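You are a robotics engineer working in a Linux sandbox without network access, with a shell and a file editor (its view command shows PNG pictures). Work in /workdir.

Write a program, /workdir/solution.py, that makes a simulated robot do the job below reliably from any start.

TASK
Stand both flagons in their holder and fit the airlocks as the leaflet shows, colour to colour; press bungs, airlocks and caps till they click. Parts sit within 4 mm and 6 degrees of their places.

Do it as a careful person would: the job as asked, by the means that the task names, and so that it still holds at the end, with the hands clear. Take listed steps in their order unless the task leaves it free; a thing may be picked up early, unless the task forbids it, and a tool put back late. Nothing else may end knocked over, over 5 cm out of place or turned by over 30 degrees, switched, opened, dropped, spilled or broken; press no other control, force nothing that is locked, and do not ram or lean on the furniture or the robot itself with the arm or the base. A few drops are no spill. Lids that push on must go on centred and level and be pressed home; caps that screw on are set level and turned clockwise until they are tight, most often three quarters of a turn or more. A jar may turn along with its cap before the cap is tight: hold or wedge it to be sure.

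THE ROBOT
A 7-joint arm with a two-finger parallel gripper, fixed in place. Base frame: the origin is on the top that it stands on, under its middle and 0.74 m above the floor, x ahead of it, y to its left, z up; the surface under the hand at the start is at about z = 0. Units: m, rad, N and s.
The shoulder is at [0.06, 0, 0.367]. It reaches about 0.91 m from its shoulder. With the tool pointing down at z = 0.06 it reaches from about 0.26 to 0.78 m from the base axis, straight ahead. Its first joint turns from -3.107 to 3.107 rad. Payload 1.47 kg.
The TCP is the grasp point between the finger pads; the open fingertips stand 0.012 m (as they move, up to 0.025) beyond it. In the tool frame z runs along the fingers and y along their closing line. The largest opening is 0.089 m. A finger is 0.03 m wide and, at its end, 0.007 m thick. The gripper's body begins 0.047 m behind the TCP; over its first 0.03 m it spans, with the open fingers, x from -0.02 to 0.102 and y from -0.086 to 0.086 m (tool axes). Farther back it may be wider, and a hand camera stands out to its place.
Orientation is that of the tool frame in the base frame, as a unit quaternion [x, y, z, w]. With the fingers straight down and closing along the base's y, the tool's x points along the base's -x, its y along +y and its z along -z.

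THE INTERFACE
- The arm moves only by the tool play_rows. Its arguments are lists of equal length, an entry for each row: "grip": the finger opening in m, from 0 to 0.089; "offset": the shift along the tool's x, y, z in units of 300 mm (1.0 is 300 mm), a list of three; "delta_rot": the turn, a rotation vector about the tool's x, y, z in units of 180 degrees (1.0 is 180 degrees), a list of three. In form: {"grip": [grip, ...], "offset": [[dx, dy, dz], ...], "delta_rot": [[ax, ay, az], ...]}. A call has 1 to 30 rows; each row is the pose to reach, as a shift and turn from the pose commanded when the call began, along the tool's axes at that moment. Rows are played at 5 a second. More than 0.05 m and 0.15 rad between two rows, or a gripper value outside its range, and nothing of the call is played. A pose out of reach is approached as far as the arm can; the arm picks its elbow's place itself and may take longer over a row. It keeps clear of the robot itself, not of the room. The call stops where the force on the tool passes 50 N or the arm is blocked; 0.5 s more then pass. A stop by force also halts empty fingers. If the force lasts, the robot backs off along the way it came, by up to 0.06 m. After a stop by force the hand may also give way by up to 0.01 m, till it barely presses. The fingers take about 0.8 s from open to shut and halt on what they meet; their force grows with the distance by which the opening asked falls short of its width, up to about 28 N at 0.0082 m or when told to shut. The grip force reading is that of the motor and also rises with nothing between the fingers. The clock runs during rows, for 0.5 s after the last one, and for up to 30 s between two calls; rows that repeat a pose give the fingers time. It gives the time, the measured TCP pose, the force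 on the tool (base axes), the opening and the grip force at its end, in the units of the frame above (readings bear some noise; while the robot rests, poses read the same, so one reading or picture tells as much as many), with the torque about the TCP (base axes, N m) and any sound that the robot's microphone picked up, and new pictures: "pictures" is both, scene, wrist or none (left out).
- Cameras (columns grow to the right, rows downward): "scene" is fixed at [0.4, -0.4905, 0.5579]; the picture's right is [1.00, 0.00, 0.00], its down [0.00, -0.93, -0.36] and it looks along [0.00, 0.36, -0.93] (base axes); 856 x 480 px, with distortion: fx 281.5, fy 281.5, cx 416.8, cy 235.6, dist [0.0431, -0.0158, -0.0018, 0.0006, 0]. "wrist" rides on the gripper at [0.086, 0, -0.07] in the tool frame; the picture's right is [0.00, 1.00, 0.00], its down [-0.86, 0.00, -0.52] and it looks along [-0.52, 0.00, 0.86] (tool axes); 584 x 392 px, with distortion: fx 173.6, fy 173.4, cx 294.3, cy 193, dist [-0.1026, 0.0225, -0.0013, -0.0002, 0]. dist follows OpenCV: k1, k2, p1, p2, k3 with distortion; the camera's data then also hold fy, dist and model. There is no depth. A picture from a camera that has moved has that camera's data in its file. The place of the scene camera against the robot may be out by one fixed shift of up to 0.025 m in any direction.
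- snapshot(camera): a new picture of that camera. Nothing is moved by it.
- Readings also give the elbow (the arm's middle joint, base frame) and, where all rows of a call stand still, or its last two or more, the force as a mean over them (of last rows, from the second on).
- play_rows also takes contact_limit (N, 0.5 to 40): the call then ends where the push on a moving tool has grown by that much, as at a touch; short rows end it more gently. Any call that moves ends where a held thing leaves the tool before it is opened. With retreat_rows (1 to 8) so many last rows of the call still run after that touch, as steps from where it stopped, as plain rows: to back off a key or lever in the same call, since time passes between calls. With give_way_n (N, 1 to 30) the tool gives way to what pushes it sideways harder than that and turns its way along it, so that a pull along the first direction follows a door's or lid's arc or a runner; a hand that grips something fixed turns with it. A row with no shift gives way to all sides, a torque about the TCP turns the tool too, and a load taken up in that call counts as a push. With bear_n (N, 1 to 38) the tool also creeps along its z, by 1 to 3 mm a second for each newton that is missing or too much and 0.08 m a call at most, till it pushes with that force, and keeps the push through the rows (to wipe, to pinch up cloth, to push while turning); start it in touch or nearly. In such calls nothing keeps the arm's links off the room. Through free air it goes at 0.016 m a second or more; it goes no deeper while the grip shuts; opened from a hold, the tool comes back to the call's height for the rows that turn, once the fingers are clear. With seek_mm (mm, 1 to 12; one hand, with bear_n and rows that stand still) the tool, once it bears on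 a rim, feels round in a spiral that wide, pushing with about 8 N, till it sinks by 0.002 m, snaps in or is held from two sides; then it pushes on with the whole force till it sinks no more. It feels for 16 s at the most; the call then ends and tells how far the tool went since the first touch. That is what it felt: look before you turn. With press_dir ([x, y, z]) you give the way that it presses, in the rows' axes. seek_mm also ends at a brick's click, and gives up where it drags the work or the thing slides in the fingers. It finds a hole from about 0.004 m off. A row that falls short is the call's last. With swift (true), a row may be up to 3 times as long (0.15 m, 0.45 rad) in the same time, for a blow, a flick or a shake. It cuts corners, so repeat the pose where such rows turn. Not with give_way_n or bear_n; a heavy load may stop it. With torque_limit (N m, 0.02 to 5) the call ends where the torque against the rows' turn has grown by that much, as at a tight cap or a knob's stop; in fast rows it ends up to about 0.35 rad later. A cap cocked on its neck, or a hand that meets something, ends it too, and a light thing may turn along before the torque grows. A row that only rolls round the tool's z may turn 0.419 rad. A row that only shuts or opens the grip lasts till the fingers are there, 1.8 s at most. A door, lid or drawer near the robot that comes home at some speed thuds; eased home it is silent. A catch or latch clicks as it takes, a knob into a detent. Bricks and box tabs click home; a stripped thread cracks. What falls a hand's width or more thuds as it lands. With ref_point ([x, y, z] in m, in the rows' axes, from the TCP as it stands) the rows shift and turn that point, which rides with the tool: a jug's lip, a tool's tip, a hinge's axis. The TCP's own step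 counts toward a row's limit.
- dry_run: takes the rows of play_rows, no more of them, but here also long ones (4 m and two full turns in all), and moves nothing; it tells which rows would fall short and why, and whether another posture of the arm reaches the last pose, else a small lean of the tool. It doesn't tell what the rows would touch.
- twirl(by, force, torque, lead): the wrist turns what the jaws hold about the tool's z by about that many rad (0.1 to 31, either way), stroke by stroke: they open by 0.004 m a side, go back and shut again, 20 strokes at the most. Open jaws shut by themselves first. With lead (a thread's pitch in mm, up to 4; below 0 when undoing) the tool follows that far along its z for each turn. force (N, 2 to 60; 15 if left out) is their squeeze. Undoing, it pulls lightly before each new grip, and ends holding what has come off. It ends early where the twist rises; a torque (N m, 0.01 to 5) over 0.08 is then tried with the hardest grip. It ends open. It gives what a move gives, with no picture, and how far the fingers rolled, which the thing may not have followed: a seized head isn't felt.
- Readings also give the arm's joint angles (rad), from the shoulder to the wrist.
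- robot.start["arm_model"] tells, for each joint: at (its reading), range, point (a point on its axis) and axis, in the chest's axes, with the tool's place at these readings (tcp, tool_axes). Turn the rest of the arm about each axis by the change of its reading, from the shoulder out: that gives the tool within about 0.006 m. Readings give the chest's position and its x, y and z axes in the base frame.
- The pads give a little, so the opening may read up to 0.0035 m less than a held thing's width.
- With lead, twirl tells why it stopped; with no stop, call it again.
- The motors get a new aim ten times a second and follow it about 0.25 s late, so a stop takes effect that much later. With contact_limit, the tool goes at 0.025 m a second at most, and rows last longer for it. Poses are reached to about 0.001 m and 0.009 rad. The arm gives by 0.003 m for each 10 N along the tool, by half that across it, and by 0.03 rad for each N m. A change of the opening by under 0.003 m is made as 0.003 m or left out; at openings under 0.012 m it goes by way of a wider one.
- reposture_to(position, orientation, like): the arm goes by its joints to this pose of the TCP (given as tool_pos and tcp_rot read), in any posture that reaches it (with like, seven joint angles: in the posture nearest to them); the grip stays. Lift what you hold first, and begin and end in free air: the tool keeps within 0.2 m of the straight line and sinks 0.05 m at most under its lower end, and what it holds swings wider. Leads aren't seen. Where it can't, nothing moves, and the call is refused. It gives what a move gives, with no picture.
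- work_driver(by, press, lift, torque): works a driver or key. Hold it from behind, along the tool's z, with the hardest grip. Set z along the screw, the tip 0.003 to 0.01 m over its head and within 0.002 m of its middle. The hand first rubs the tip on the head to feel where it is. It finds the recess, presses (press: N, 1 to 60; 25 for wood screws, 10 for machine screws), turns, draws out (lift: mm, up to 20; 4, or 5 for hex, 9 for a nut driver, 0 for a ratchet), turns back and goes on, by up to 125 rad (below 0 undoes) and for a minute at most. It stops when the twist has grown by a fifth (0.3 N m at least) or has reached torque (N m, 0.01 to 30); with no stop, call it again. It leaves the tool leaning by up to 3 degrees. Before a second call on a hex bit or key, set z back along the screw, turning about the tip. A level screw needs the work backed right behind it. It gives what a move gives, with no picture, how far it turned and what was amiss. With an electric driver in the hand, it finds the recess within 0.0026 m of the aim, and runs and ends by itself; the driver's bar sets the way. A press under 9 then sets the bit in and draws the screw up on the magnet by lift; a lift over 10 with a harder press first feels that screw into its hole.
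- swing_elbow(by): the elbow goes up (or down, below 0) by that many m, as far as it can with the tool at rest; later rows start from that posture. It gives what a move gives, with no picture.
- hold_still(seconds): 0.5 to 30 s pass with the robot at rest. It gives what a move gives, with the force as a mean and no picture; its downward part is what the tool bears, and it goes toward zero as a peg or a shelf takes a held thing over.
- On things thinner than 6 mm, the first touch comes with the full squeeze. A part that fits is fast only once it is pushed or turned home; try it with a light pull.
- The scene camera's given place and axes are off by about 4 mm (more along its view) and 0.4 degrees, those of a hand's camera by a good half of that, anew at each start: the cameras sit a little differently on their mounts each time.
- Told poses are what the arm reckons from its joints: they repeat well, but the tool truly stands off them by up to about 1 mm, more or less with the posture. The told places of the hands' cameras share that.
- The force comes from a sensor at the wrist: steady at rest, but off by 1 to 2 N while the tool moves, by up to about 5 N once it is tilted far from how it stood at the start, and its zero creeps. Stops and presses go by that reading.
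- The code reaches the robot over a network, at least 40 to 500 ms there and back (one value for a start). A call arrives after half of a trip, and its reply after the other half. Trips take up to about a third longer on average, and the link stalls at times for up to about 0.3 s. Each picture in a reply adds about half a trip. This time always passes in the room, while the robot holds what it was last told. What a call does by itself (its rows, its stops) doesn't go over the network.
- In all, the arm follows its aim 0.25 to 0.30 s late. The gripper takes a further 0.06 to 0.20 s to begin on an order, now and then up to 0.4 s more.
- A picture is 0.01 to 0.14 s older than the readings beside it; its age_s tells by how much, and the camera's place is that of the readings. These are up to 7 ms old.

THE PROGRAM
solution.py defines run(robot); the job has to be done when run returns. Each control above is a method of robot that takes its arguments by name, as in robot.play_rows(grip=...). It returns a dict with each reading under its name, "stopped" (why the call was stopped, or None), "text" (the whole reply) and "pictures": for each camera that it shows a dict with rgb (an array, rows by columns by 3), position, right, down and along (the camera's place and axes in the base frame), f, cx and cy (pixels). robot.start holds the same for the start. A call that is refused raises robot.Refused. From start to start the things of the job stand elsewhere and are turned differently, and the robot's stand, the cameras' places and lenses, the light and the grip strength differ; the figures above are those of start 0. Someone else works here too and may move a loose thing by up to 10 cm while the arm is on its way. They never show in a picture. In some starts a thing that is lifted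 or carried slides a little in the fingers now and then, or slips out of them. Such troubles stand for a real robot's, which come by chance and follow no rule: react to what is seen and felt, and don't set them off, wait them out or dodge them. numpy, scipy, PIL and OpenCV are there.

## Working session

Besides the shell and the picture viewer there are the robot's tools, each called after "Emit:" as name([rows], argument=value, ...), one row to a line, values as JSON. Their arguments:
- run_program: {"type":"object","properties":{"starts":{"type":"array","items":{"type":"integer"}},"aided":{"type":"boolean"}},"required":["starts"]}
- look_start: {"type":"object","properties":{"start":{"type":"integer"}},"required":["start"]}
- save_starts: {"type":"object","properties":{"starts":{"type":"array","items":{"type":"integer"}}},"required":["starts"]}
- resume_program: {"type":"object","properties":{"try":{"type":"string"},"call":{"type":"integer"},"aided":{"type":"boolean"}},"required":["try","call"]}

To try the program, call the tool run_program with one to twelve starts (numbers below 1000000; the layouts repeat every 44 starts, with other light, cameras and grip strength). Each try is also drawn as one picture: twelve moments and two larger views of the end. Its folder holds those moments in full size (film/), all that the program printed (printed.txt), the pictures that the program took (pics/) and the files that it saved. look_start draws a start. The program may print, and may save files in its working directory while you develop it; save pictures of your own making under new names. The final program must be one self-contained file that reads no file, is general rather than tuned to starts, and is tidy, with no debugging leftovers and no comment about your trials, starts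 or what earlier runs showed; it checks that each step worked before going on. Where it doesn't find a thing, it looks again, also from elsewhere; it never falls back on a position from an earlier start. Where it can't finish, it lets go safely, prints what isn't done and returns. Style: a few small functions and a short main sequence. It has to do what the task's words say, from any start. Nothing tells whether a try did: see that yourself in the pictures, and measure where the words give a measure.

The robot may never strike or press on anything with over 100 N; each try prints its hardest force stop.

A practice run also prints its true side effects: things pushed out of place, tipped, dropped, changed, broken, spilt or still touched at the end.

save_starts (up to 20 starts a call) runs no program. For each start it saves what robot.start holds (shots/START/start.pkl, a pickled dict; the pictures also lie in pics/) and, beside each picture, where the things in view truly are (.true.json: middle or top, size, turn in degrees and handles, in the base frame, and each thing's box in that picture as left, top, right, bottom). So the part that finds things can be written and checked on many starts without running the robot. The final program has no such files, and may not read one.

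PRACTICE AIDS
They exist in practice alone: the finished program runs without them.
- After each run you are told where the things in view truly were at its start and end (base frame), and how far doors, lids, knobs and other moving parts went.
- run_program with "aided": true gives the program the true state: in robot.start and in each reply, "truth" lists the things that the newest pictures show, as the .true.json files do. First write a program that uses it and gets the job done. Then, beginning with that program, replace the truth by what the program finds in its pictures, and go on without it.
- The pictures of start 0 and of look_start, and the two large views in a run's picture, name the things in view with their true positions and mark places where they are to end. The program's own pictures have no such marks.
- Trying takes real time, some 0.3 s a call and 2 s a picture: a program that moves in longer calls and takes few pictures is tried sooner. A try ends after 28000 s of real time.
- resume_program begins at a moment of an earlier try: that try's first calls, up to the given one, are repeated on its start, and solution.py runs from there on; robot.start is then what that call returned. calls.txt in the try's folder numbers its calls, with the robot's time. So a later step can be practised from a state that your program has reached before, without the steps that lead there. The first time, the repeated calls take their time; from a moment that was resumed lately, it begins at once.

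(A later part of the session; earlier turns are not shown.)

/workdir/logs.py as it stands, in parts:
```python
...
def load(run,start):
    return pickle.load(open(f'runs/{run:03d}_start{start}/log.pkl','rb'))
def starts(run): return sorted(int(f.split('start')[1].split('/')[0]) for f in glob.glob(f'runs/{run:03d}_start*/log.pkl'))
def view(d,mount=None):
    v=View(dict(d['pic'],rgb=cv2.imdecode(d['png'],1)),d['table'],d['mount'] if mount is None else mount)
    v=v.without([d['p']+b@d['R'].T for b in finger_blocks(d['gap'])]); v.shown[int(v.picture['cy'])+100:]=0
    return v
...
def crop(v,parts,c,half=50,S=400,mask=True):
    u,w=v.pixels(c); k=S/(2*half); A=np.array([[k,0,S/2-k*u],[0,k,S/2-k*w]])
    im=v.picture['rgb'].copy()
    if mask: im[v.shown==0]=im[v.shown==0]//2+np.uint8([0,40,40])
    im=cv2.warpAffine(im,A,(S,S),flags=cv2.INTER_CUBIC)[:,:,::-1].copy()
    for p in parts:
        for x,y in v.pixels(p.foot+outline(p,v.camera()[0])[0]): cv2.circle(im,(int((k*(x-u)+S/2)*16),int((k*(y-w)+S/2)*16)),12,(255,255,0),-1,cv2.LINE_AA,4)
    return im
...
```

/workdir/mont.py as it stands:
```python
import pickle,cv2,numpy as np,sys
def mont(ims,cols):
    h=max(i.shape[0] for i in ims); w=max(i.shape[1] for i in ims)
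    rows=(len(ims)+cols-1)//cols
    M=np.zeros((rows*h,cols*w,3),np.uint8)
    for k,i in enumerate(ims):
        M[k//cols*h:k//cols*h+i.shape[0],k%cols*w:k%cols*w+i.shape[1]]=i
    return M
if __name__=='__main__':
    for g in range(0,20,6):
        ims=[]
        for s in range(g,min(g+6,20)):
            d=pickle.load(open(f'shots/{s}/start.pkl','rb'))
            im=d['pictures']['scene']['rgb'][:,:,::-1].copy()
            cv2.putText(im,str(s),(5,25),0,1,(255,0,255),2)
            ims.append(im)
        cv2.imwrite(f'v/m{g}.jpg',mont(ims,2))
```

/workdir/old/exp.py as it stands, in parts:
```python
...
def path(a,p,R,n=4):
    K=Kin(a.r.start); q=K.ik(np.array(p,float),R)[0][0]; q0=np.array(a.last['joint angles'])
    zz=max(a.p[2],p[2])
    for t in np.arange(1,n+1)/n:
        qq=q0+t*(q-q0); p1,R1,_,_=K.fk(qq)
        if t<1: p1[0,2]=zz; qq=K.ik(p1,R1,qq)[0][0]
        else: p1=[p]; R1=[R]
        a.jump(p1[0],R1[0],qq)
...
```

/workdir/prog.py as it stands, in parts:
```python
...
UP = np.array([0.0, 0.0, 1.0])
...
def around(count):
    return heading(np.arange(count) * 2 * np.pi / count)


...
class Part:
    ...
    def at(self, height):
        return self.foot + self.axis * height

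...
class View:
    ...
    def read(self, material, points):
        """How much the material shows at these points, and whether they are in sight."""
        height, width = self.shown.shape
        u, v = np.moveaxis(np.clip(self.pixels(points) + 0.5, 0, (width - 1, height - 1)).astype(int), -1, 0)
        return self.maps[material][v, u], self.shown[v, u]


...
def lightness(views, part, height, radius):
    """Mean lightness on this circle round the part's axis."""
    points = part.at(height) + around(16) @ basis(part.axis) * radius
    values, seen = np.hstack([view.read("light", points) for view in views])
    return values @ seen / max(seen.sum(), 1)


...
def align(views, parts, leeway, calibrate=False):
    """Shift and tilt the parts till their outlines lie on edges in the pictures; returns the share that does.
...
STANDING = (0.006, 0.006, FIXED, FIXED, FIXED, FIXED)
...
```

```bash
cd /workdir && cat show.py zoom.py tr.sh; grep -n "yellow bell\|red bell\|LOOK\|hollow\|lightness" runs/030_start6/trace.txt | sed -n '/choose_grip yellow bell/,$p' | cut -c1-170 | tail -n 110
```

```text
"show.py run start idx... : looks with overlays of known parts / held"
from logs import *
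import sys
run,s=int(sys.argv[1]),int(sys.argv[2]); L=load(run,s); ims=[]
for i in map(int,sys.argv[3:]):
    d=L[i]; v=view(d); P=[Part(**p) for p in d['parts'] if p['foot'] is not None]
    if d['held']: P.append(Part(**d['held']).moved(d['p'],d['R']))
    im=v.picture['rgb'].copy(); k=1.4
    im=cv2.resize(im[:330,:,::-1],None,fx=k,fy=k,interpolation=cv2.INTER_CUBIC)
    for p in P:
        try: O=v.pixels(p.foot+outline(p,v.camera()[0])[0][::2])
        except Exception: continue
        for x,y in O: cv2.circle(im,(int(((x+.5)*k-.5)*16),int(((y+.5)*k-.5)*16)),10,(255,255,0),-1,cv2.LINE_AA,4)
    cv2.putText(im,f"{i} {d['tag'][0]}",(5,20),0,.6,(255,0,255),2); ims.append(im)
cv2.imwrite('v/a.jpg',mont(ims,2),[cv2.IMWRITE_JPEG_QUALITY,90])
"zoom.py run start idx... : crops around current part with overlays"
from logs import *
import sys
def current(d):
    if d['held']: return Part(**d['held']).moved(d['p'],d['R'])
    P=[Part(**p) for p in d['parts'] if p['foot'] is not None]
    return min(P,key=lambda p:np.linalg.norm(p.top-d['p']))
if __name__=='__main__':
    run,s=int(sys.argv[1]),int(sys.argv[2]); L=load(run,s); ims=[]
    for i in map(int,sys.argv[3:]):
        d=L[i]; v=view(d); p=current(d); im=crop(v,[p],p.heart,85,510); cv2.putText(im,f"{i} {d['tag'][0]}",(5,20),0,.6,(255,0,255),2); ims.append(im)
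    cv2.imwrite('v/a.jpg',mont(ims,3),[cv2.IMWRITE_JPEG_QUALITY,90])
#!/bin/sh
# tr.sh run start [from-pattern]: compact trace
f=$(printf "runs/%03d_start%d/trace.txt" $1 $2)
grep -v " reposture \| n[3-9] \|^choose_grip.*XX" $f | sed 's/stopped in row \([0-9]*\): \(.\{28\}\)[^;]*;\? the commanded pose[^.]*/STOP\1 \2/; s/truetilt/tt/; s/  */ /g' | cut -c1-${W:-170}
431:search yellow bell ok [ 143.2 -384.6    0. ] [0. 0. 1.] err [0.2 0.4 0. ] truetilt 0
432:choose_grip yellow bell lean 30 flip -1 low 0.024 play 0.022 cost 2.5
433:choose_grip yellow bell lean 15 flip -1 low 0.024 play 0.022 cost 4.0
436:LOOK 53 close_in pick
437:refine yellow bell n1 1.1 foot [ 142.8 -384.4    0. ] tilt 0.0 err [-0.2  0.6  0. ] truetilt 0
438:refine yellow bell n1 0.6 foot [ 157.7 -376.2    0. ] tilt 0.0 err [14.7  8.8  0. ] truetilt 0
440:LOOK 54 close_in pick
441:refine yellow bell n1 0.9 foot [ 143.2 -383.8    0. ] tilt 0.0 err [0.2 1.2 0. ] truetilt 0
442:refine yellow bell n1 1.0 foot [ 166.  -371.3    0. ] tilt 0.0 err [23.  13.7  0. ] truetilt 0
443:!! pick the yellow bell is not where it was
444:!! fit the yellow bell is not where it was
450:LOOK 55 look_at look_round
452:LOOK 56 look_at look_round
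456:LOOK 57 look_at look_round
457:refine yellow bell n3 1.4 foot [ 209.3 -287.    -0. ] tilt 0.0 err [66.3 98.  -0. ] truetilt 0
458:refine yellow bell n3 0.7 foot [ 195.5 -536.9   -0. ] tilt 0.0 err [-98.5  70.1  -0. ] truetilt 0
459:refine yellow bell n3 1.3 foot [ 142.9 -384.6    0. ] tilt 0.0 err [-0.1  0.4  0. ] truetilt 0
460:refine yellow bell n3 1.0 foot [ 209.6 -306.    11.3] tilt 89.7 err [66.  95.  -4.6] truetilt 0
461:refine yellow bell n3 1.5 foot [ 206.2 -545.8    5.7] tilt 81.6 err [-89.4  77.   -7.9] truetilt 0
462:refine yellow bell n3 0.9 foot [  -6.5 -545.5   38.2] tilt 84.8 err [-152.5 -176.2   23.7] truetilt 0
463:refine yellow bell n3 1.4 foot [ 209.3 -287.    -0. ] tilt 0.0 err [66.3 98.  -0. ] truetilt 0
464:refine yellow bell n3 0.9 foot [ 209.3 -288.3   34. ] tilt 0.0 err [66.3 96.7 34. ] truetilt 0
465:refine yellow bell n3 0.7 foot [ 195.5 -536.9   -0. ] tilt 0.0 err [-98.5  70.1  -0. ] truetilt 0
466:refine yellow bell n3 1.0 foot [ 209.3 -287.    30. ] tilt 180.0 err [66.3 98.  -2. ] truetilt 0
467:refine yellow bell n3 0.7 foot [ 209.2 -288.3   64. ] tilt 180.0 err [66.2 96.7 32. ] truetilt 0
468:refine yellow bell n3 0.5 foot [ 191.9 -537.1   42. ] tilt 180.0 err [-102.1   69.9   10. ] truetilt 0
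472:LOOK 58 look_at look_round
478:LOOK 59 look_at look_round
485:LOOK 60 look_at look_round
486:hollowness -0.03
487:hollowness 0.15
488:search yellow bell ok [ 209.3 -287.    -0. ] [0. 0. 1.] err [66.3 98.  -0. ] truetilt 0
489:choose_grip yellow bell lean 30 flip -1 low 0.024 play 0.022 cost 8.6
490:choose_grip yellow bell lean 30 flip -1 low 0.024 play 0.022 cost 8.8
499:LOOK 61 close_in pick
500:refine yellow bell n1 0.3 foot [ 209.2 -285.8   -0. ] tilt 0.0 err [66.2 99.2 -0. ] truetilt 0
501:refine yellow bell n1 0.3 foot [ 208.9 -284.7   -0. ] tilt 0.0 err [ 65.9 100.3  -0. ] truetilt 0
502:!! pick the yellow bell is not where it was
503:!! fit the yellow bell is not where it was
507:LOOK 62 look_at look_round
509:LOOK 63 look_at look_round
513:LOOK 64 look_at look_round
514:refine yellow bell n3 3.0 foot [ 142.9 -384.7   -0. ] tilt 0.0 err [-0.1  0.3 -0. ] truetilt 0
515:refine yellow bell n3 0.3 foot [ 210.  -283.5    0. ] tilt 0.0 err [ 67.  101.5   0. ] truetilt 0
516:refine yellow bell n3 0.6 foot [ 160.4 -375.6   15.5] tilt 88.0 err [2.9 2.6 0. ] truetilt 0
517:refine yellow bell n3 0.7 foot [ 143.4 -397.2   40.8] tilt 87.4 err [ 0.2  3.8 25.5] truetilt 0
518:refine yellow bell n3 0.0 foot [  20.6 -390.4   28.6] tilt 70.4 err [-108.7  -11.7   18. ] truetilt 0
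519:refine yellow bell n3 2.9 foot [ 143.2 -385.5   12. ] tilt 0.0 err [ 0.2 -0.5 12. ] truetilt 0
520:refine yellow bell n3 0.1 foot [  40.9 -398.    34. ] tilt 0.0 err [-102.1  -13.    34. ] truetilt 0
521:refine yellow bell n3 0.3 foot [ 210.  -283.5    0. ] tilt 0.0 err [ 67.  101.5   0. ] truetilt 0
522:refine yellow bell n3 2.2 foot [ 143.2 -385.5   42. ] tilt 180.0 err [ 0.2 -0.5 10. ] truetilt 0
523:refine yellow bell n3 0.3 foot [ 209.2 -284.4   30. ] tilt 180.0 err [ 66.2 100.6  -2. ] truetilt 0
524:refine yellow bell n3 0.0 foot [  40.2 -393.9   64. ] tilt 180.0 err [-102.8   -8.9   32. ] truetilt 0
528:LOOK 65 look_at look_round
532:LOOK 66 look_at look_round
535:LOOK 67 look_at look_round
536:hollowness -0.04
537:hollowness 0.15
538:search yellow bell ok [ 142.9 -384.7   -0. ] [0. 0. 1.] err [-0.1  0.3 -0. ] truetilt 0
539:choose_grip yellow bell lean 30 flip -1 low 0.024 play 0.022 cost 2.4
540:choose_grip yellow bell lean 30 flip -1 low 0.024 play 0.022 cost 2.8
543:LOOK 68 close_in pick
544:refine yellow bell n1 1.0 foot [ 143.3 -384.2   -0. ] tilt 0.0 err [ 0.3  0.8 -0. ] truetilt 0
545:refine yellow bell n1 0.7 foot [ 165.4 -378.3   -0. ] tilt 0.0 err [22.4  6.7 -0. ] truetilt 0
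547:LOOK 69 close_in pick
548:refine yellow bell n1 0.5 foot [ 143.8 -384.    -0. ] tilt 0.0 err [ 0.8  1.  -0. ] truetilt 0
549:refine yellow bell n1 0.4 foot [ 167.8 -376.    -0. ] tilt 0.0 err [24.8  9.  -0. ] truetilt 0
553:pick yellow bell ok
557:LOOK 70 insert fit
566:insert yellow bell ok
567:LOOK 71 inspect fit
568:lightness 0.65
569:lightness 0.48
570:inspect yellow bell ok [ 208.2 -472.   180. ] [0. 0. 1.] err [-0.8  1.   0. ] truetilt 0
571:choose_grip red bell lean 0 flip 1 low 0.024 play 0.022 cost 0.2
572:choose_grip red bell lean 0 flip 1 low 0.024 play 0.022 cost 0.2
576:LOOK 72 close_in pick
577:refine red bell n1 2.4 foot [ 294.5 -606.    -0. ] tilt 0.0 err [ 0.5  1.  -0. ] truetilt 0
578:refine red bell n1 2.4 foot [ 294.6 -606.     0. ] tilt 0.0 err [0.6 1.  0. ] truetilt 0
580:LOOK 73 close_in pick
581:refine red bell n1 2.1 foot [ 294.1 -605.2   -0. ] tilt 0.0 err [ 0.1  1.8 -0. ] truetilt 0
582:refine red bell n1 2.1 foot [ 294.1 -605.1   -0. ] tilt 0.0 err [ 0.1  1.9 -0. ] truetilt 0
586:pick red bell ok
590:LOOK 74 insert fit
599:insert red bell ok
600:LOOK 75 inspect fit
601:lightness 0.65
602:lightness 0.63
603:!! inspect the red bell does not sit in its place
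604:!! fit the red bell does not sit in its place
609:LOOK 76 look_at look_round
611:LOOK 77 look_at look_round
615:LOOK 78 look_at look_round
616:lightness 0.62
617:lightness 0.42
618:search red bell ok [ 209.8 -347.9  180. ] [0. 0. 1.] err [0.8 0.1 0. ] truetilt 0
619:LOOK 79 inspect fit
620:lightness 0.65
621:lightness 0.54
622:inspect red bell ok [ 209.8 -347.9  180. ] [0. 0. 1.] err [0.8 0.1 0. ] truetilt 0
629:LOOK 80 close_in pick
633:LOOK 81 close_in pick
643:LOOK 82 insert fit
655:LOOK 83 inspect press
672:LOOK 84 inspect fit
681:LOOK 85 close_in pick
685:LOOK 86 close_in pick
695:LOOK 87 insert fit
707:LOOK 88 inspect press
724:LOOK 89 inspect fit
```

```bash
cd /workdir && python3 zoom.py 30 6 53 54 55 68 69 75 && cat t8.py && python3 t8.py 30; W=150 ./tr.sh 30 8 | sed -n '/choose_grip yellow bell.*/,$p' | grep -A32 "pick yellow bell ok" | head -40
```

```text
from logs import *
import sys
for run in map(int,sys.argv[1:]):
  for s in starts(run):
    L=load(run,s); tr=open(f'runs/{run:03d}_start{s}/trace.txt').read()
    for k in (0,1):
        o=[]
        for i,d in enumerate(L):
            if d['centre'] is None: continue
            c=rings_of(d)[k].foot; t=[x for x in d['truth'] or [] if np.linalg.norm((x['centre']-c)[:2])<.01]
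            b=[x for x in t if 'bell' in x['name'] and x['centre'][2]<.2]; a=[x for x in t if x['name'].endswith('flagon')]
            if b and a:
                m='%.1f/%d'%(np.linalg.norm(np.subtract(b[0]['centre'],a[0]['centre'])[:2])*1e3,b[0]['tilt'])
                if not o or o[-1].split(':')[1]!=m: o.append(f"{d['tag'][0][:4]}{len(d['done'])}{d['tag'][1][:2]}:{m}")
        if o: print(run,s,k,*o)
30 1 0 insp6fi:1.0/0
30 1 1 insp7fi:0.0/0
30 4 0 insp6fi:1.4/0 insp8fi:1.0/0
30 4 1 insp7fi:1.4/0 insp9pr:1.0/0
30 5 0 insp6fi:1.4/0
30 5 1 insp7fi:0.0/0 insp9fi:2.0/0
30 6 0 insp6fi:0.0/0
30 6 1 insp7fi:0.0/0 insp9fi:1.0/0
30 8 0 insp6fi:2.2/0 insp8fi:3.6/0
30 8 1 insp7fi:1.4/0 insp9pr:1.0/0
30 10 0 insp6fi:1.4/0
30 10 1 insp7fi:1.4/0 insp9pr:1.0/0 insp9fi:2.2/0
30 11 0 insp6fi:1.4/0 insp8fi:2.2/0
30 11 1 insp7fi:0.0/0
30 12 0 insp6fi:0.0/0
30 12 1 insp7fi:1.4/0 insp9fi:2.2/0
30 14 0 insp6fi:1.0/0
30 14 1 insp7fi:0.0/0 insp9fi:1.4/0
30 16 0 insp6fi:1.0/0
30 16 1 insp7fi:2.0/0 insp9fi:3.2/0
30 18 0 insp6fi:1.0/0
30 18 1 insp7fi:1.4/0
30 21 0 insp6fi:1.4/0
30 21 1 insp7fi:1.0/0
pick yellow bell ok
LOOK 44 insert fit
sight_load [469.4 126.7 248.7] [ 0. 0. 57.3] err [ 0.4 -2.3 0.7] tt 0
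align yellow airlock 0.37 [470.4 124.2 140. ]
sight_mouth [470.4 124.2 140. ] err [ 1.4 -1.8 0. ] tt 0
 251 shift bring p [469.2 129. 271.4] F [0.1 0.1 0.1] gap 21.1 
 252 shift let_in p [469.1 129.4 244.5] F [0.4 0.2 0.6] gap 21.1 STOP30 the force on the tool change
 253 stay grip p [468.7 128.6 244.6] F [0.1 0.1 0. ] gap 25.5 
 254 stay grip p [468.7 128.6 244.6] F [0.1 0.1 0.1] gap 35.6 
 255 shift release p [468.7 128.6 294.3] F [ 0.2 -0.1 -0.1] gap 35.6 
insert yellow bell ok
LOOK 45 inspect fit
lightness 0.97
lightness 0.79
inspect yellow bell ok [470.4 124.2 180. ] [0. 0. 1.] err [ 0.4 -3.8 0. ] tt 0
choose_grip red bell lean 0 flip 1 low 0.024 play 0.022 cost 0.1
choose_grip red bell lean 0 flip 1 low 0.024 play 0.022 cost 0.1
 257 stay grip p [468.8 128.6 294.1] F [ 0.1 0. -0.2] gap 43.6 
LOOK 46 close_in pick
refine red bell n1 3.1 foot [559.8 228.6 -0. ] tilt 0.0 err [ 0.8 -0.4 -0. ] tt 0
refine red bell n1 3.1 foot [559.8 228.6 -0. ] tilt 0.0 err [ 0.8 -0.4 -0. ] tt 0
 261 shift close_in p [560.1 228.6 84.4] F [0. 0. 0.] gap 43.6 
LOOK 47 close_in pick
refine red bell n1 3.3 foot [560. 228.4 -0. ] tilt 0.0 err [ 1. -0.6 -0. ] tt 0
refine red bell n1 3.3 foot [560. 228.4 -0.1] tilt 0.0 err [ 1. -0.6 -0.1] tt 0
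 263 shift close_in p [560. 228.2 48.8] F [0.1 0.1 0.2] gap 43.6 
 264 stay grip p [559.9 228.1 48.9] F [0.2 0.1 0.2] gap 21.6 
 265 shift pick p [559.3 227.9 98.7] F [ 0.2 0.2 -0.1] gap 21.6 
pick red bell ok
LOOK 48 insert fit
sight_load [383.2 37.6 248.8] [-0.2 -0.2 57.3] err [ 0.1 -1.4 -0.2] tt 0
align red airlock 0.45 [383.4 39.1 140. ]
sight_mouth [383.4 39.1 140. ] err [ 0.4 -0.9 0. ] tt 0
```

View /workdir/v/a.jpg

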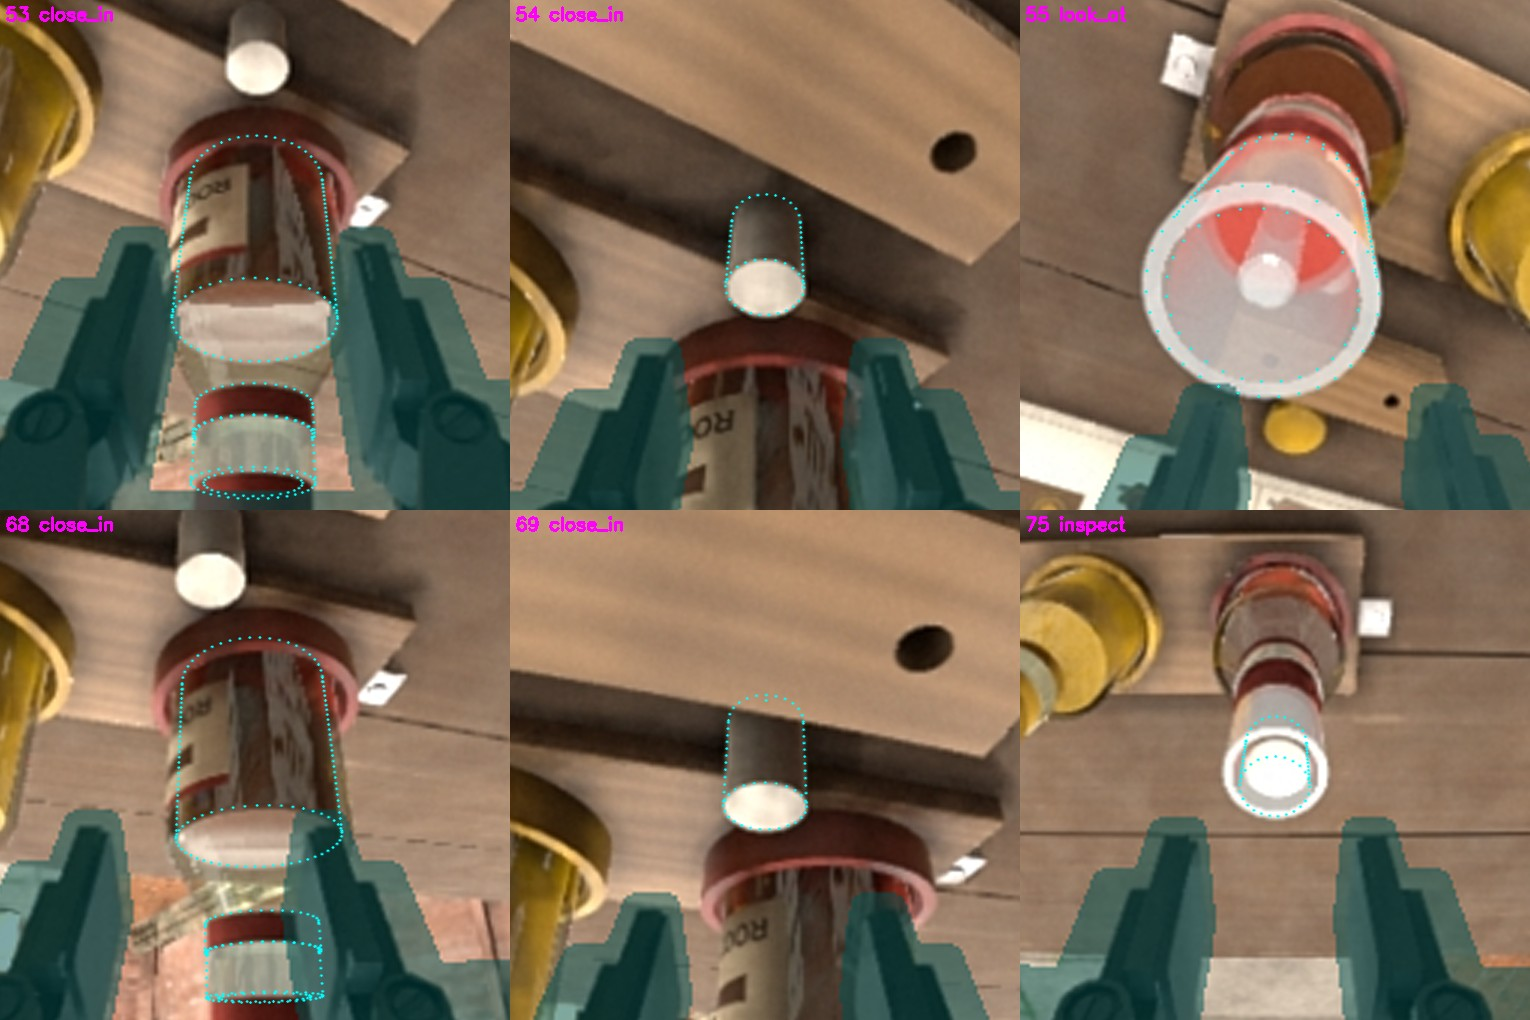

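```bash
cd /workdir && W=160 ./tr.sh 30 18 | grep -B14 -A3 "!! pick the fingers met"; echo; W=160 ./tr.sh 30 16 | grep -A22 "insert red airlock\|sight_mouth.*133" | sed -n '/sight_mouth/,$p' | tail -n 26; cat > t_bell.py <<'E'
from logs import *
import sys
E=[];F=[]
for run in (27,28,30):
  for s in starts(run):
    L=load(run,s)
    for i,d in enumerate(L):
        if d['centre'] is None or d['held'] or not (d['tag'][0]=='inspect' or 'find_on_stack' in d['tag']): continue
        n=len(d['done'])
        if n not in (4,5,6,7) or d['parts'][4+n%2]['foot'] is None: continue
        if n<6 and d['tag'][1]!='fit': continue
        a=Part(**d['parts'][4+n%2]); seen=Part('bell','red',a.top*(1,1,0)+UP*.18,UP); v=[view(d)]
        x=lightness(v,seen,seen.length,.0065)-lightness(v,seen,.034,.0155)
        x2=lightness(v,seen,seen.length,.0065)-lightness(v,seen,.030,.0125)
        has=any('bell' in t['name'] and np.linalg.norm(t['centre']-seen.at(.016))<.006 for t in d['truth'] or [])
        (F if n>5 else E).append((x,x2,has))
for X in (E,F): X=np.array(X); print(len(X),X[:,2].sum()); print(np.sort(X[:,0]).round(2)); print(np.sort(X[:,1]).round(2))
E
timeout 500 python3 t_bell.py
```

```text
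LOOK 41 inspect fit
align yellow airlock 0.63 [ 408.5 -329.8 140. ]
inspect yellow airlock ok [ 408.5 -329.8 140. ] [0. 0. 1.] err [-0.5 -0.8 0. ] tt 0
choose_grip red airlock lean 45 flip -1 low 0.054 play 0.022 cost 10.9
choose_grip red airlock lean 45 flip -1 low 0.054 play 0.022 cost 10.9
 206 stay grip p [ 407.7 -329.6 285.1] F [ 0. -0.5 -0.2] gap 55.6 
LOOK 42 close_in pick
refine red airlock n1 4.7 foot [ 493.9 -361.6 17.4] tilt 89.4 err [-0.7 0.2 0.8] tt 90
refine red airlock n1 4.9 foot [ 493.9 -361.6 17.2] tilt 89.2 err [-0.7 0.2 0.7] tt 90
 213 shift close_in p [ 548.1 -300.5 67. ] F [ 0.1 -0.7 0. ] gap 55.6 
LOOK 43 close_in pick
refine red airlock n1 4.7 foot [ 494. -361.6 17.2] tilt 89.2 err [-0.5 0.1 0.7] tt 90
refine red airlock n1 4.7 foot [ 494. -361.6 17.3] tilt 89.3 err [-0.5 0.1 0.7] tt 90
 215 shift close_in p [ 548.4 -301.2 37.4] F [-0.2 0.2 2.3] gap 55.9 STOP8 the force on the tool change
!! pick the fingers met something by the red airlock
!! fit the fingers met something by the red airlock
 216 shift let_go p [ 547.8 -300.7 86.5] F [ 0. -0.4 -0.4] gap 55.6 
LOOK 44 look_at look_round

 192 stay grip p [452.4 95.1 220.2] F [ 1.5 0.8 -0.5] gap 37.3 
 193 stay grip p [452.4 95.1 220.2] F [ 1.7 0.8 -0.8] gap 47.2 
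 194 shift release p [451.8 94.5 270.1] F [ 1.6 0.5 -0.7] gap 47.2 
insert red airlock ok
LOOK 35 inspect press
align red airlock 0.49 [453.7 109. 140. ]
inspect red airlock ok [453.7 109. 140. ] [0. 0. 1.] err [ 1.7 -1. -1. ] tt 0
 199 stay grip p [452.3 110.2 279.1] F [0.1 0.2 0.3] gap 22.0 
 200 shift press p [453.6 109. 244.6] F [ 0.2 -0.2 0.1] gap 22.0 
 201 stay press p [453.7 108.9 244.7] F [0.1 0.1 0.2] gap 22.0 
 202 shift press p [453.7 108.8 242.3] F [ 0.3 -0.1 0.4] gap 22.0 
 203 shift press p [453.7 109. 240.7] F [0. 0.1 0.9] gap 22.0 
 204 shift press p [454.1 109.3 240.6] F [-0.3 -0.6 6.4] gap 22.0 
 205 shift press p [454.6 108.8 240.3] F [-1.2 -0.2 9.6] gap 22.0 
 206 shift press p [454.3 109. 240.2] F [-0.8 -1.3 14.5] gap 22.0 
 207 shift press p [454.1 109.1 240.1] F [-0.4 -0.6 17.3] gap 22.3 
 208 shift press p [454. 109.1 240. ] F [-1.2 -1.3 22.6] gap 22.9 
 209 shift press p [453.7 108. 239.5] F [-2.5 -2.9 26.3] gap 23.2 
 210 shift press p [452.9 108.1 239.8] F [-1.5 -0.6 4.3] gap 21.6 STOP3 the held thing left the tool
 211 shift press p [459.3 108.5 260.8] F [0. 0.2 0.1] gap 21.6 
 212 shift press p [458.7 107.8 301.5] F [ 0. 0.1 -0.1] gap 21.6 
press red airlock ok
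LOOK 36 inspect fit
align red airlock 0.52 [452.8 109.6 140. ]
inspect red airlock ok [452.8 109.6 140. ] [0. 0. 1.] err [ 0.8 -0.4 0. ] tt 0
choose_grip yellow bell lean 0 flip 1 low 0.024 play 0.022 cost 0.8
56 0.0
[-0.32 -0.31 -0.3  -0.3  -0.29 -0.27 -0.27 -0.26 -0.26 -0.26 -0.25 -0.25 -0.24 -0.23 -0.22 -0.22 -0.2  -0.19 -0.18 -0.16 -0.15 -0.15 -0.15 -0.14 -0.12 -0.12 -0.12 -0.11 -0.11 -0.11 -0.11 -0.1  -0.1
 -0.1  -0.09 -0.09 -0.08 -0.08 -0.08 -0.08 -0.07 -0.07 -0.07 -0.06 -0.06 -0.06 -0.06 -0.04 -0.04 -0.04 -0.03 -0.03 -0.03 -0.    0.01  0.02]
[-0.08 -0.04 -0.02 -0.02 -0.02 -0.01 -0.01 -0.01 -0.01 -0.01 -0.01 -0.01 -0.01 -0.    0.    0.    0.01  0.01  0.01  0.02  0.02  0.02  0.02  0.02  0.03  0.03  0.03  0.03  0.04  0.04  0.04  0.05  0.05
  0.06  0.06  0.07  0.07  0.07  0.08  0.09  0.09  0.1   0.1   0.11  0.11  0.11  0.11  0.12  0.12  0.12  0.12  0.12  0.13  0.13  0.14  0.16]
61 58.0
[-0.19 -0.01  0.02  0.02  0.02  0.02  0.04  0.04  0.04  0.08  0.09  0.1   0.11  0.11  0.11  0.12  0.12  0.14  0.16  0.16  0.17  0.17  0.18  0.18  0.18  0.18  0.18  0.19  0.19  0.2   0.21  0.21  0.21
  0.22  0.22  0.22  0.23  0.23  0.24  0.24  0.24  0.25  0.25  0.25  0.27  0.27  0.28  0.28  0.28  0.28  0.28  0.29  0.29  0.3   0.3   0.31  0.32  0.33  0.33  0.34  0.35]
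[-0.02  0.02  0.03  0.07  0.1   0.13  0.2   0.2   0.21  0.22  0.23  0.23  0.24  0.24  0.25  0.25  0.25  0.26  0.26  0.26  0.26  0.27  0.27  0.28  0.28  0.28  0.29  0.29  0.3   0.3   0.3   0.3   0.31
  0.31  0.31  0.32  0.32  0.32  0.32  0.32  0.32  0.32  0.33  0.33  0.33  0.33  0.33  0.33  0.34  0.34  0.34  0.36  0.36  0.36  0.37  0.37  0.37  0.38  0.38  0.44  0.76]
```

```bash
cd /workdir && python3 show.py 30 18 42 43 44 47; W=160 ./tr.sh 30 18 | grep -A24 "!! pick the fingers met" | tail -n 21; sed -i 's/^for X in (E,F).*/for X in (E,F): X=np.array(X); print(np.sort(X[:,0]+X[:,1]).round(2)); print(X[np.argsort(X[:,0]+X[:,1])][:6])/' t_bell.py; timeout 500 python3 t_bell.py
```

```text
LOOK 45 look_at look_round
LOOK 46 look_at look_round
search red airlock ok [ 494.1 -362.3 16.6] [0.7 0.8 0. ] err [-0.6 -0.5 0.8] tt 90
choose_grip red airlock lean 60 flip -1 low 0.054 play 0.022 cost 9.7
choose_grip red airlock lean 60 flip -1 low 0.054 play 0.022 cost 9.9
 228 stay grip p [ 521.8 -340.8 209.4] F [ 0. -0.7 -0.3] gap 55.6 
LOOK 47 close_in pick
refine red airlock n1 4.6 foot [ 494.1 -361.7 16.6] tilt 88.2 err [-0.4 0. 0.8] tt 90
refine red airlock n1 4.6 foot [ 494.1 -361.8 16.8] tilt 88.4 err [-0.4 -0. 0.8] tt 90
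 231 shift close_in p [ 553.1 -308.9 68.1] F [-0.2 -0.7 -0.1] gap 55.6 
LOOK 48 close_in pick
refine red airlock n1 4.7 foot [ 493.9 -361.4 16.6] tilt 88.2 err [-0.6 0.3 0.8] tt 90
refine red airlock n1 4.7 foot [ 493.9 -361.4 16.7] tilt 88.2 err [-0.6 0.3 0.8] tt 90
 233 shift close_in p [ 548.4 -304.7 33.3] F [ 0.1 -0.4 0.1] gap 55.6 
 234 stay grip p [ 548.4 -304.7 33.5] F [-0.1 0. 0.3] gap 33.6 
 235 shift pick p [ 555.4 -310.9 82.2] F [-0.2 -0.5 -0.6] gap 33.6 
pick red airlock ok
LOOK 49 insert fit
sight_load [ 322.1 -240.5 195.1] [ 0.1 -0.1 57.3] err [ 0.2 -0.6 1.1] tt 2
sight_mouth [ 322.1 -240.1 133. ] err [-0.9 -0.1 -0.5] tt 0
 241 shift bring p [ 311.8 -250. 243.3] F [ 0. 0.2 -0.4] gap 33.6 
[-0.4  -0.33 -0.32 -0.3  -0.28 -0.28 -0.27 -0.27 -0.27 -0.26 -0.24 -0.24 -0.24 -0.2  -0.19 -0.18 -0.16 -0.16 -0.15 -0.15 -0.14 -0.14 -0.13 -0.1  -0.09 -0.09 -0.08 -0.08 -0.08 -0.08 -0.07 -0.07 -0.07
 -0.06 -0.05 -0.05 -0.05 -0.03 -0.02 -0.01  0.02  0.02  0.03  0.03  0.04  0.05  0.05  0.07  0.08  0.09  0.09  0.09  0.12  0.13  0.13  0.15]
[[-0.322 -0.081  0.   ]
 [-0.31  -0.021  0.   ]
 [-0.304 -0.014  0.   ]
 [-0.292 -0.011  0.   ]
 [-0.271 -0.009  0.   ]
 [-0.269 -0.012  0.   ]]
[-0.17  0.    0.01  0.12  0.15  0.21  0.27  0.28  0.32  0.34  0.34  0.35  0.36  0.37  0.39  0.41  0.42  0.43  0.44  0.44  0.44  0.44  0.45  0.46  0.48  0.48  0.49  0.49  0.5   0.5   0.52  0.52  0.52
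  0.53  0.53  0.53  0.54  0.55  0.56  0.56  0.56  0.56  0.56  0.57  0.57  0.57  0.58  0.59  0.6   0.6   0.6   0.62  0.62  0.63  0.64  0.65  0.66  0.66  0.66  0.67  1.06]
[[-0.191  0.021  0.   ]
 [ 0.025 -0.022  1.   ]
 [-0.013  0.026  0.   ]
 [ 0.044  0.074  0.   ]
 [ 0.041  0.104  1.   ]
 [ 0.08   0.127  1.   ]]
```

View /workdir/v/a.jpg

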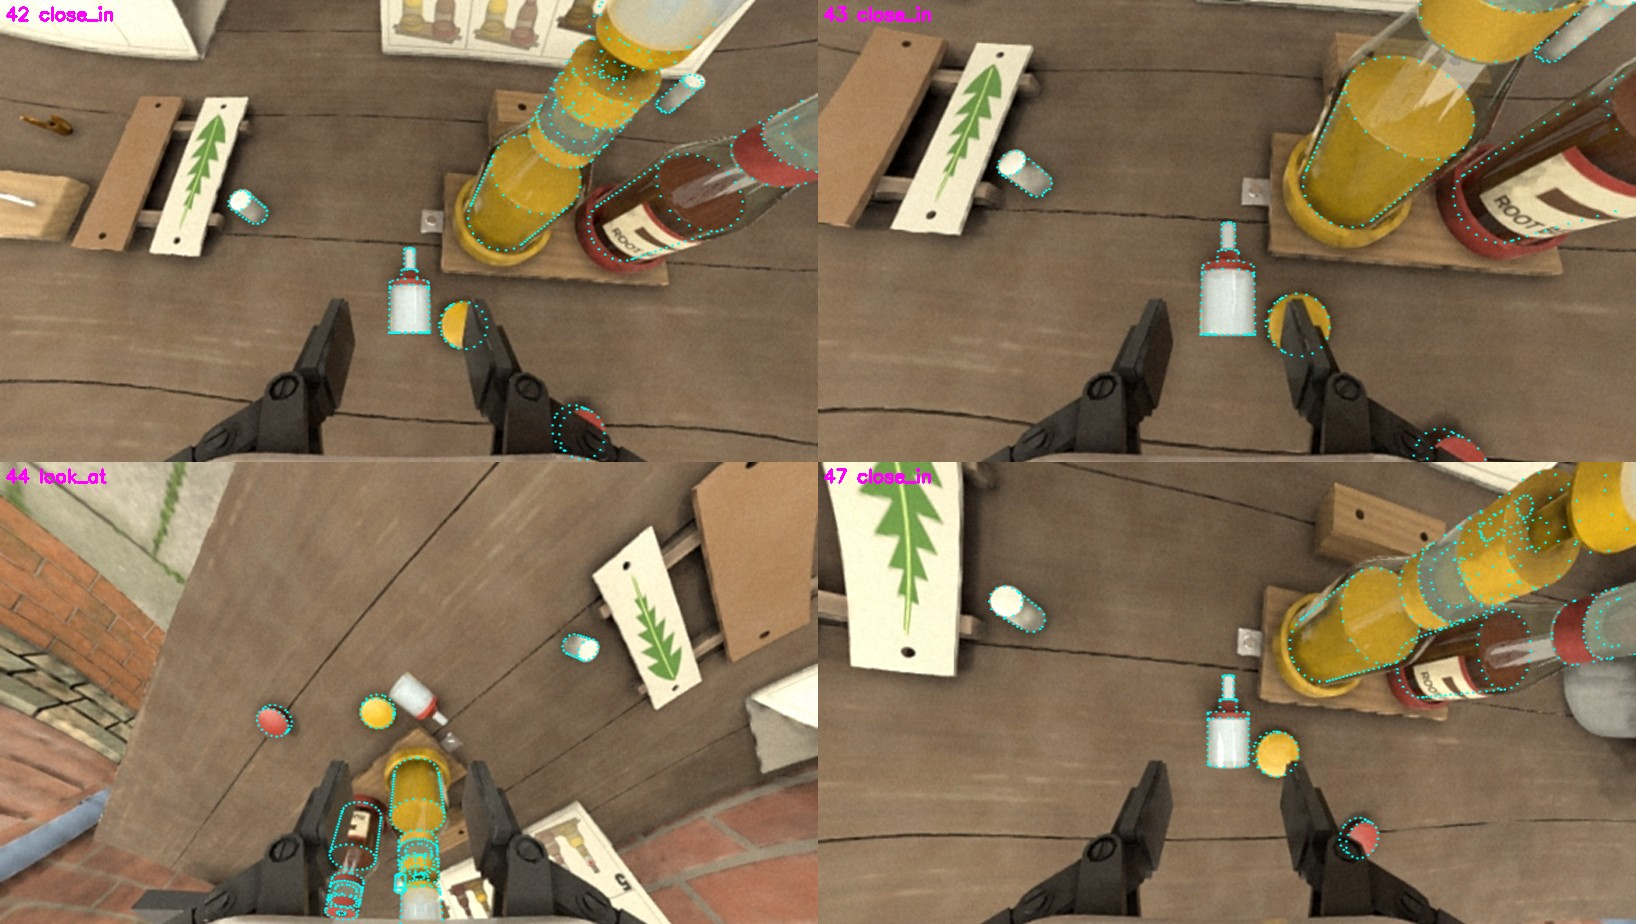

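```bash
cd /workdir && cat > t_bell.py <<'E'
from logs import *
import sys,os
if not os.path.exists('v/bell.pkl'):
  D=[]
  for run in (25,27,28,30):
    for s in starts(run):
      L=load(run,s)
      for i,d in enumerate(L):
        if d['centre'] is None or d['held'] or not (d['tag'][0]=='inspect' or 'find_on_stack' in d['tag']): continue
        n=len(d['done'])
        if n not in (4,5,6,7) or d['parts'][4+n%2]['foot'] is None or n<6 and d['tag'][1]!='fit': continue
        a=Part(**d['parts'][4+n%2]); seen=Part('bell','red',a.top*(1,1,0)+UP*.18,UP)
        has=any('bell' in t['name'] and np.linalg.norm(t['centre']-seen.at(.016))<.012 for t in d['truth'] or [])
        D.append((run,s,i,has,seen,{k:d[k] for k in ('pic','png','table','mount','p','R','gap')}))
  pickle.dump(D,open('v/bell.pkl','wb'))
D=pickle.load(open('v/bell.pkl','rb'))
if __name__=='__main__':
  R=[];ims=[]
  for run,s,i,has,seen,d in D:
    v=view(d); rd=lambda h,r: v.read('light',seen.at(h)+around(24)*r)[0]
    top=np.r_[rd(.030,.0065),rd(.030,.0035)]; rim=rd(.034,.0155)
    b=replace(seen); al=align([v],[b],STANDING)
    R.append((has,top.mean()-rim.mean(),np.percentile(top,20)-np.median(rim),np.percentile(top,10)-np.median(rim),top.std(),al)); ims.append(crop(v,[],seen.top,30,160))
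  R=np.array(R)
  for k in range(1,6): print(k,'empty',np.sort(R[R[:,0]==0,k])[[0,1,-4,-3,-2,-1]],'full',np.sort(R[R[:,0]==1,k])[[0,1,2,3,-2,-1]])
  o=np.argsort(R[:,2]); E=[i for i in o if not R[i,0]][-16:]; F=[i for i in o if R[i,0]][:16]
  cv2.imwrite('v/a.jpg',mont([ims[i] for i in E+F],8))
E
timeout 560 python3 t_bell.py
```

```text
1 empty [-0.248 -0.231  0.03   0.049  0.049  0.072] full [0.022 0.029 0.029 0.034 0.349 0.351]
2 empty [-0.401 -0.379 -0.085 -0.084 -0.068  0.087] full [0.013 0.015 0.017 0.021 0.33  0.336]
3 empty [-0.406 -0.388 -0.09  -0.089 -0.078 -0.042] full [-0.016 -0.007  0.002  0.015  0.314  0.329]
4 empty [0.066 0.069 0.161 0.163 0.165 0.176] full [0.002 0.002 0.002 0.003 0.062 0.062]
5 empty [0.092 0.107 0.423 0.424 0.426 0.441] full [0.066 0.101 0.146 0.157 0.695 1.14 ]
```

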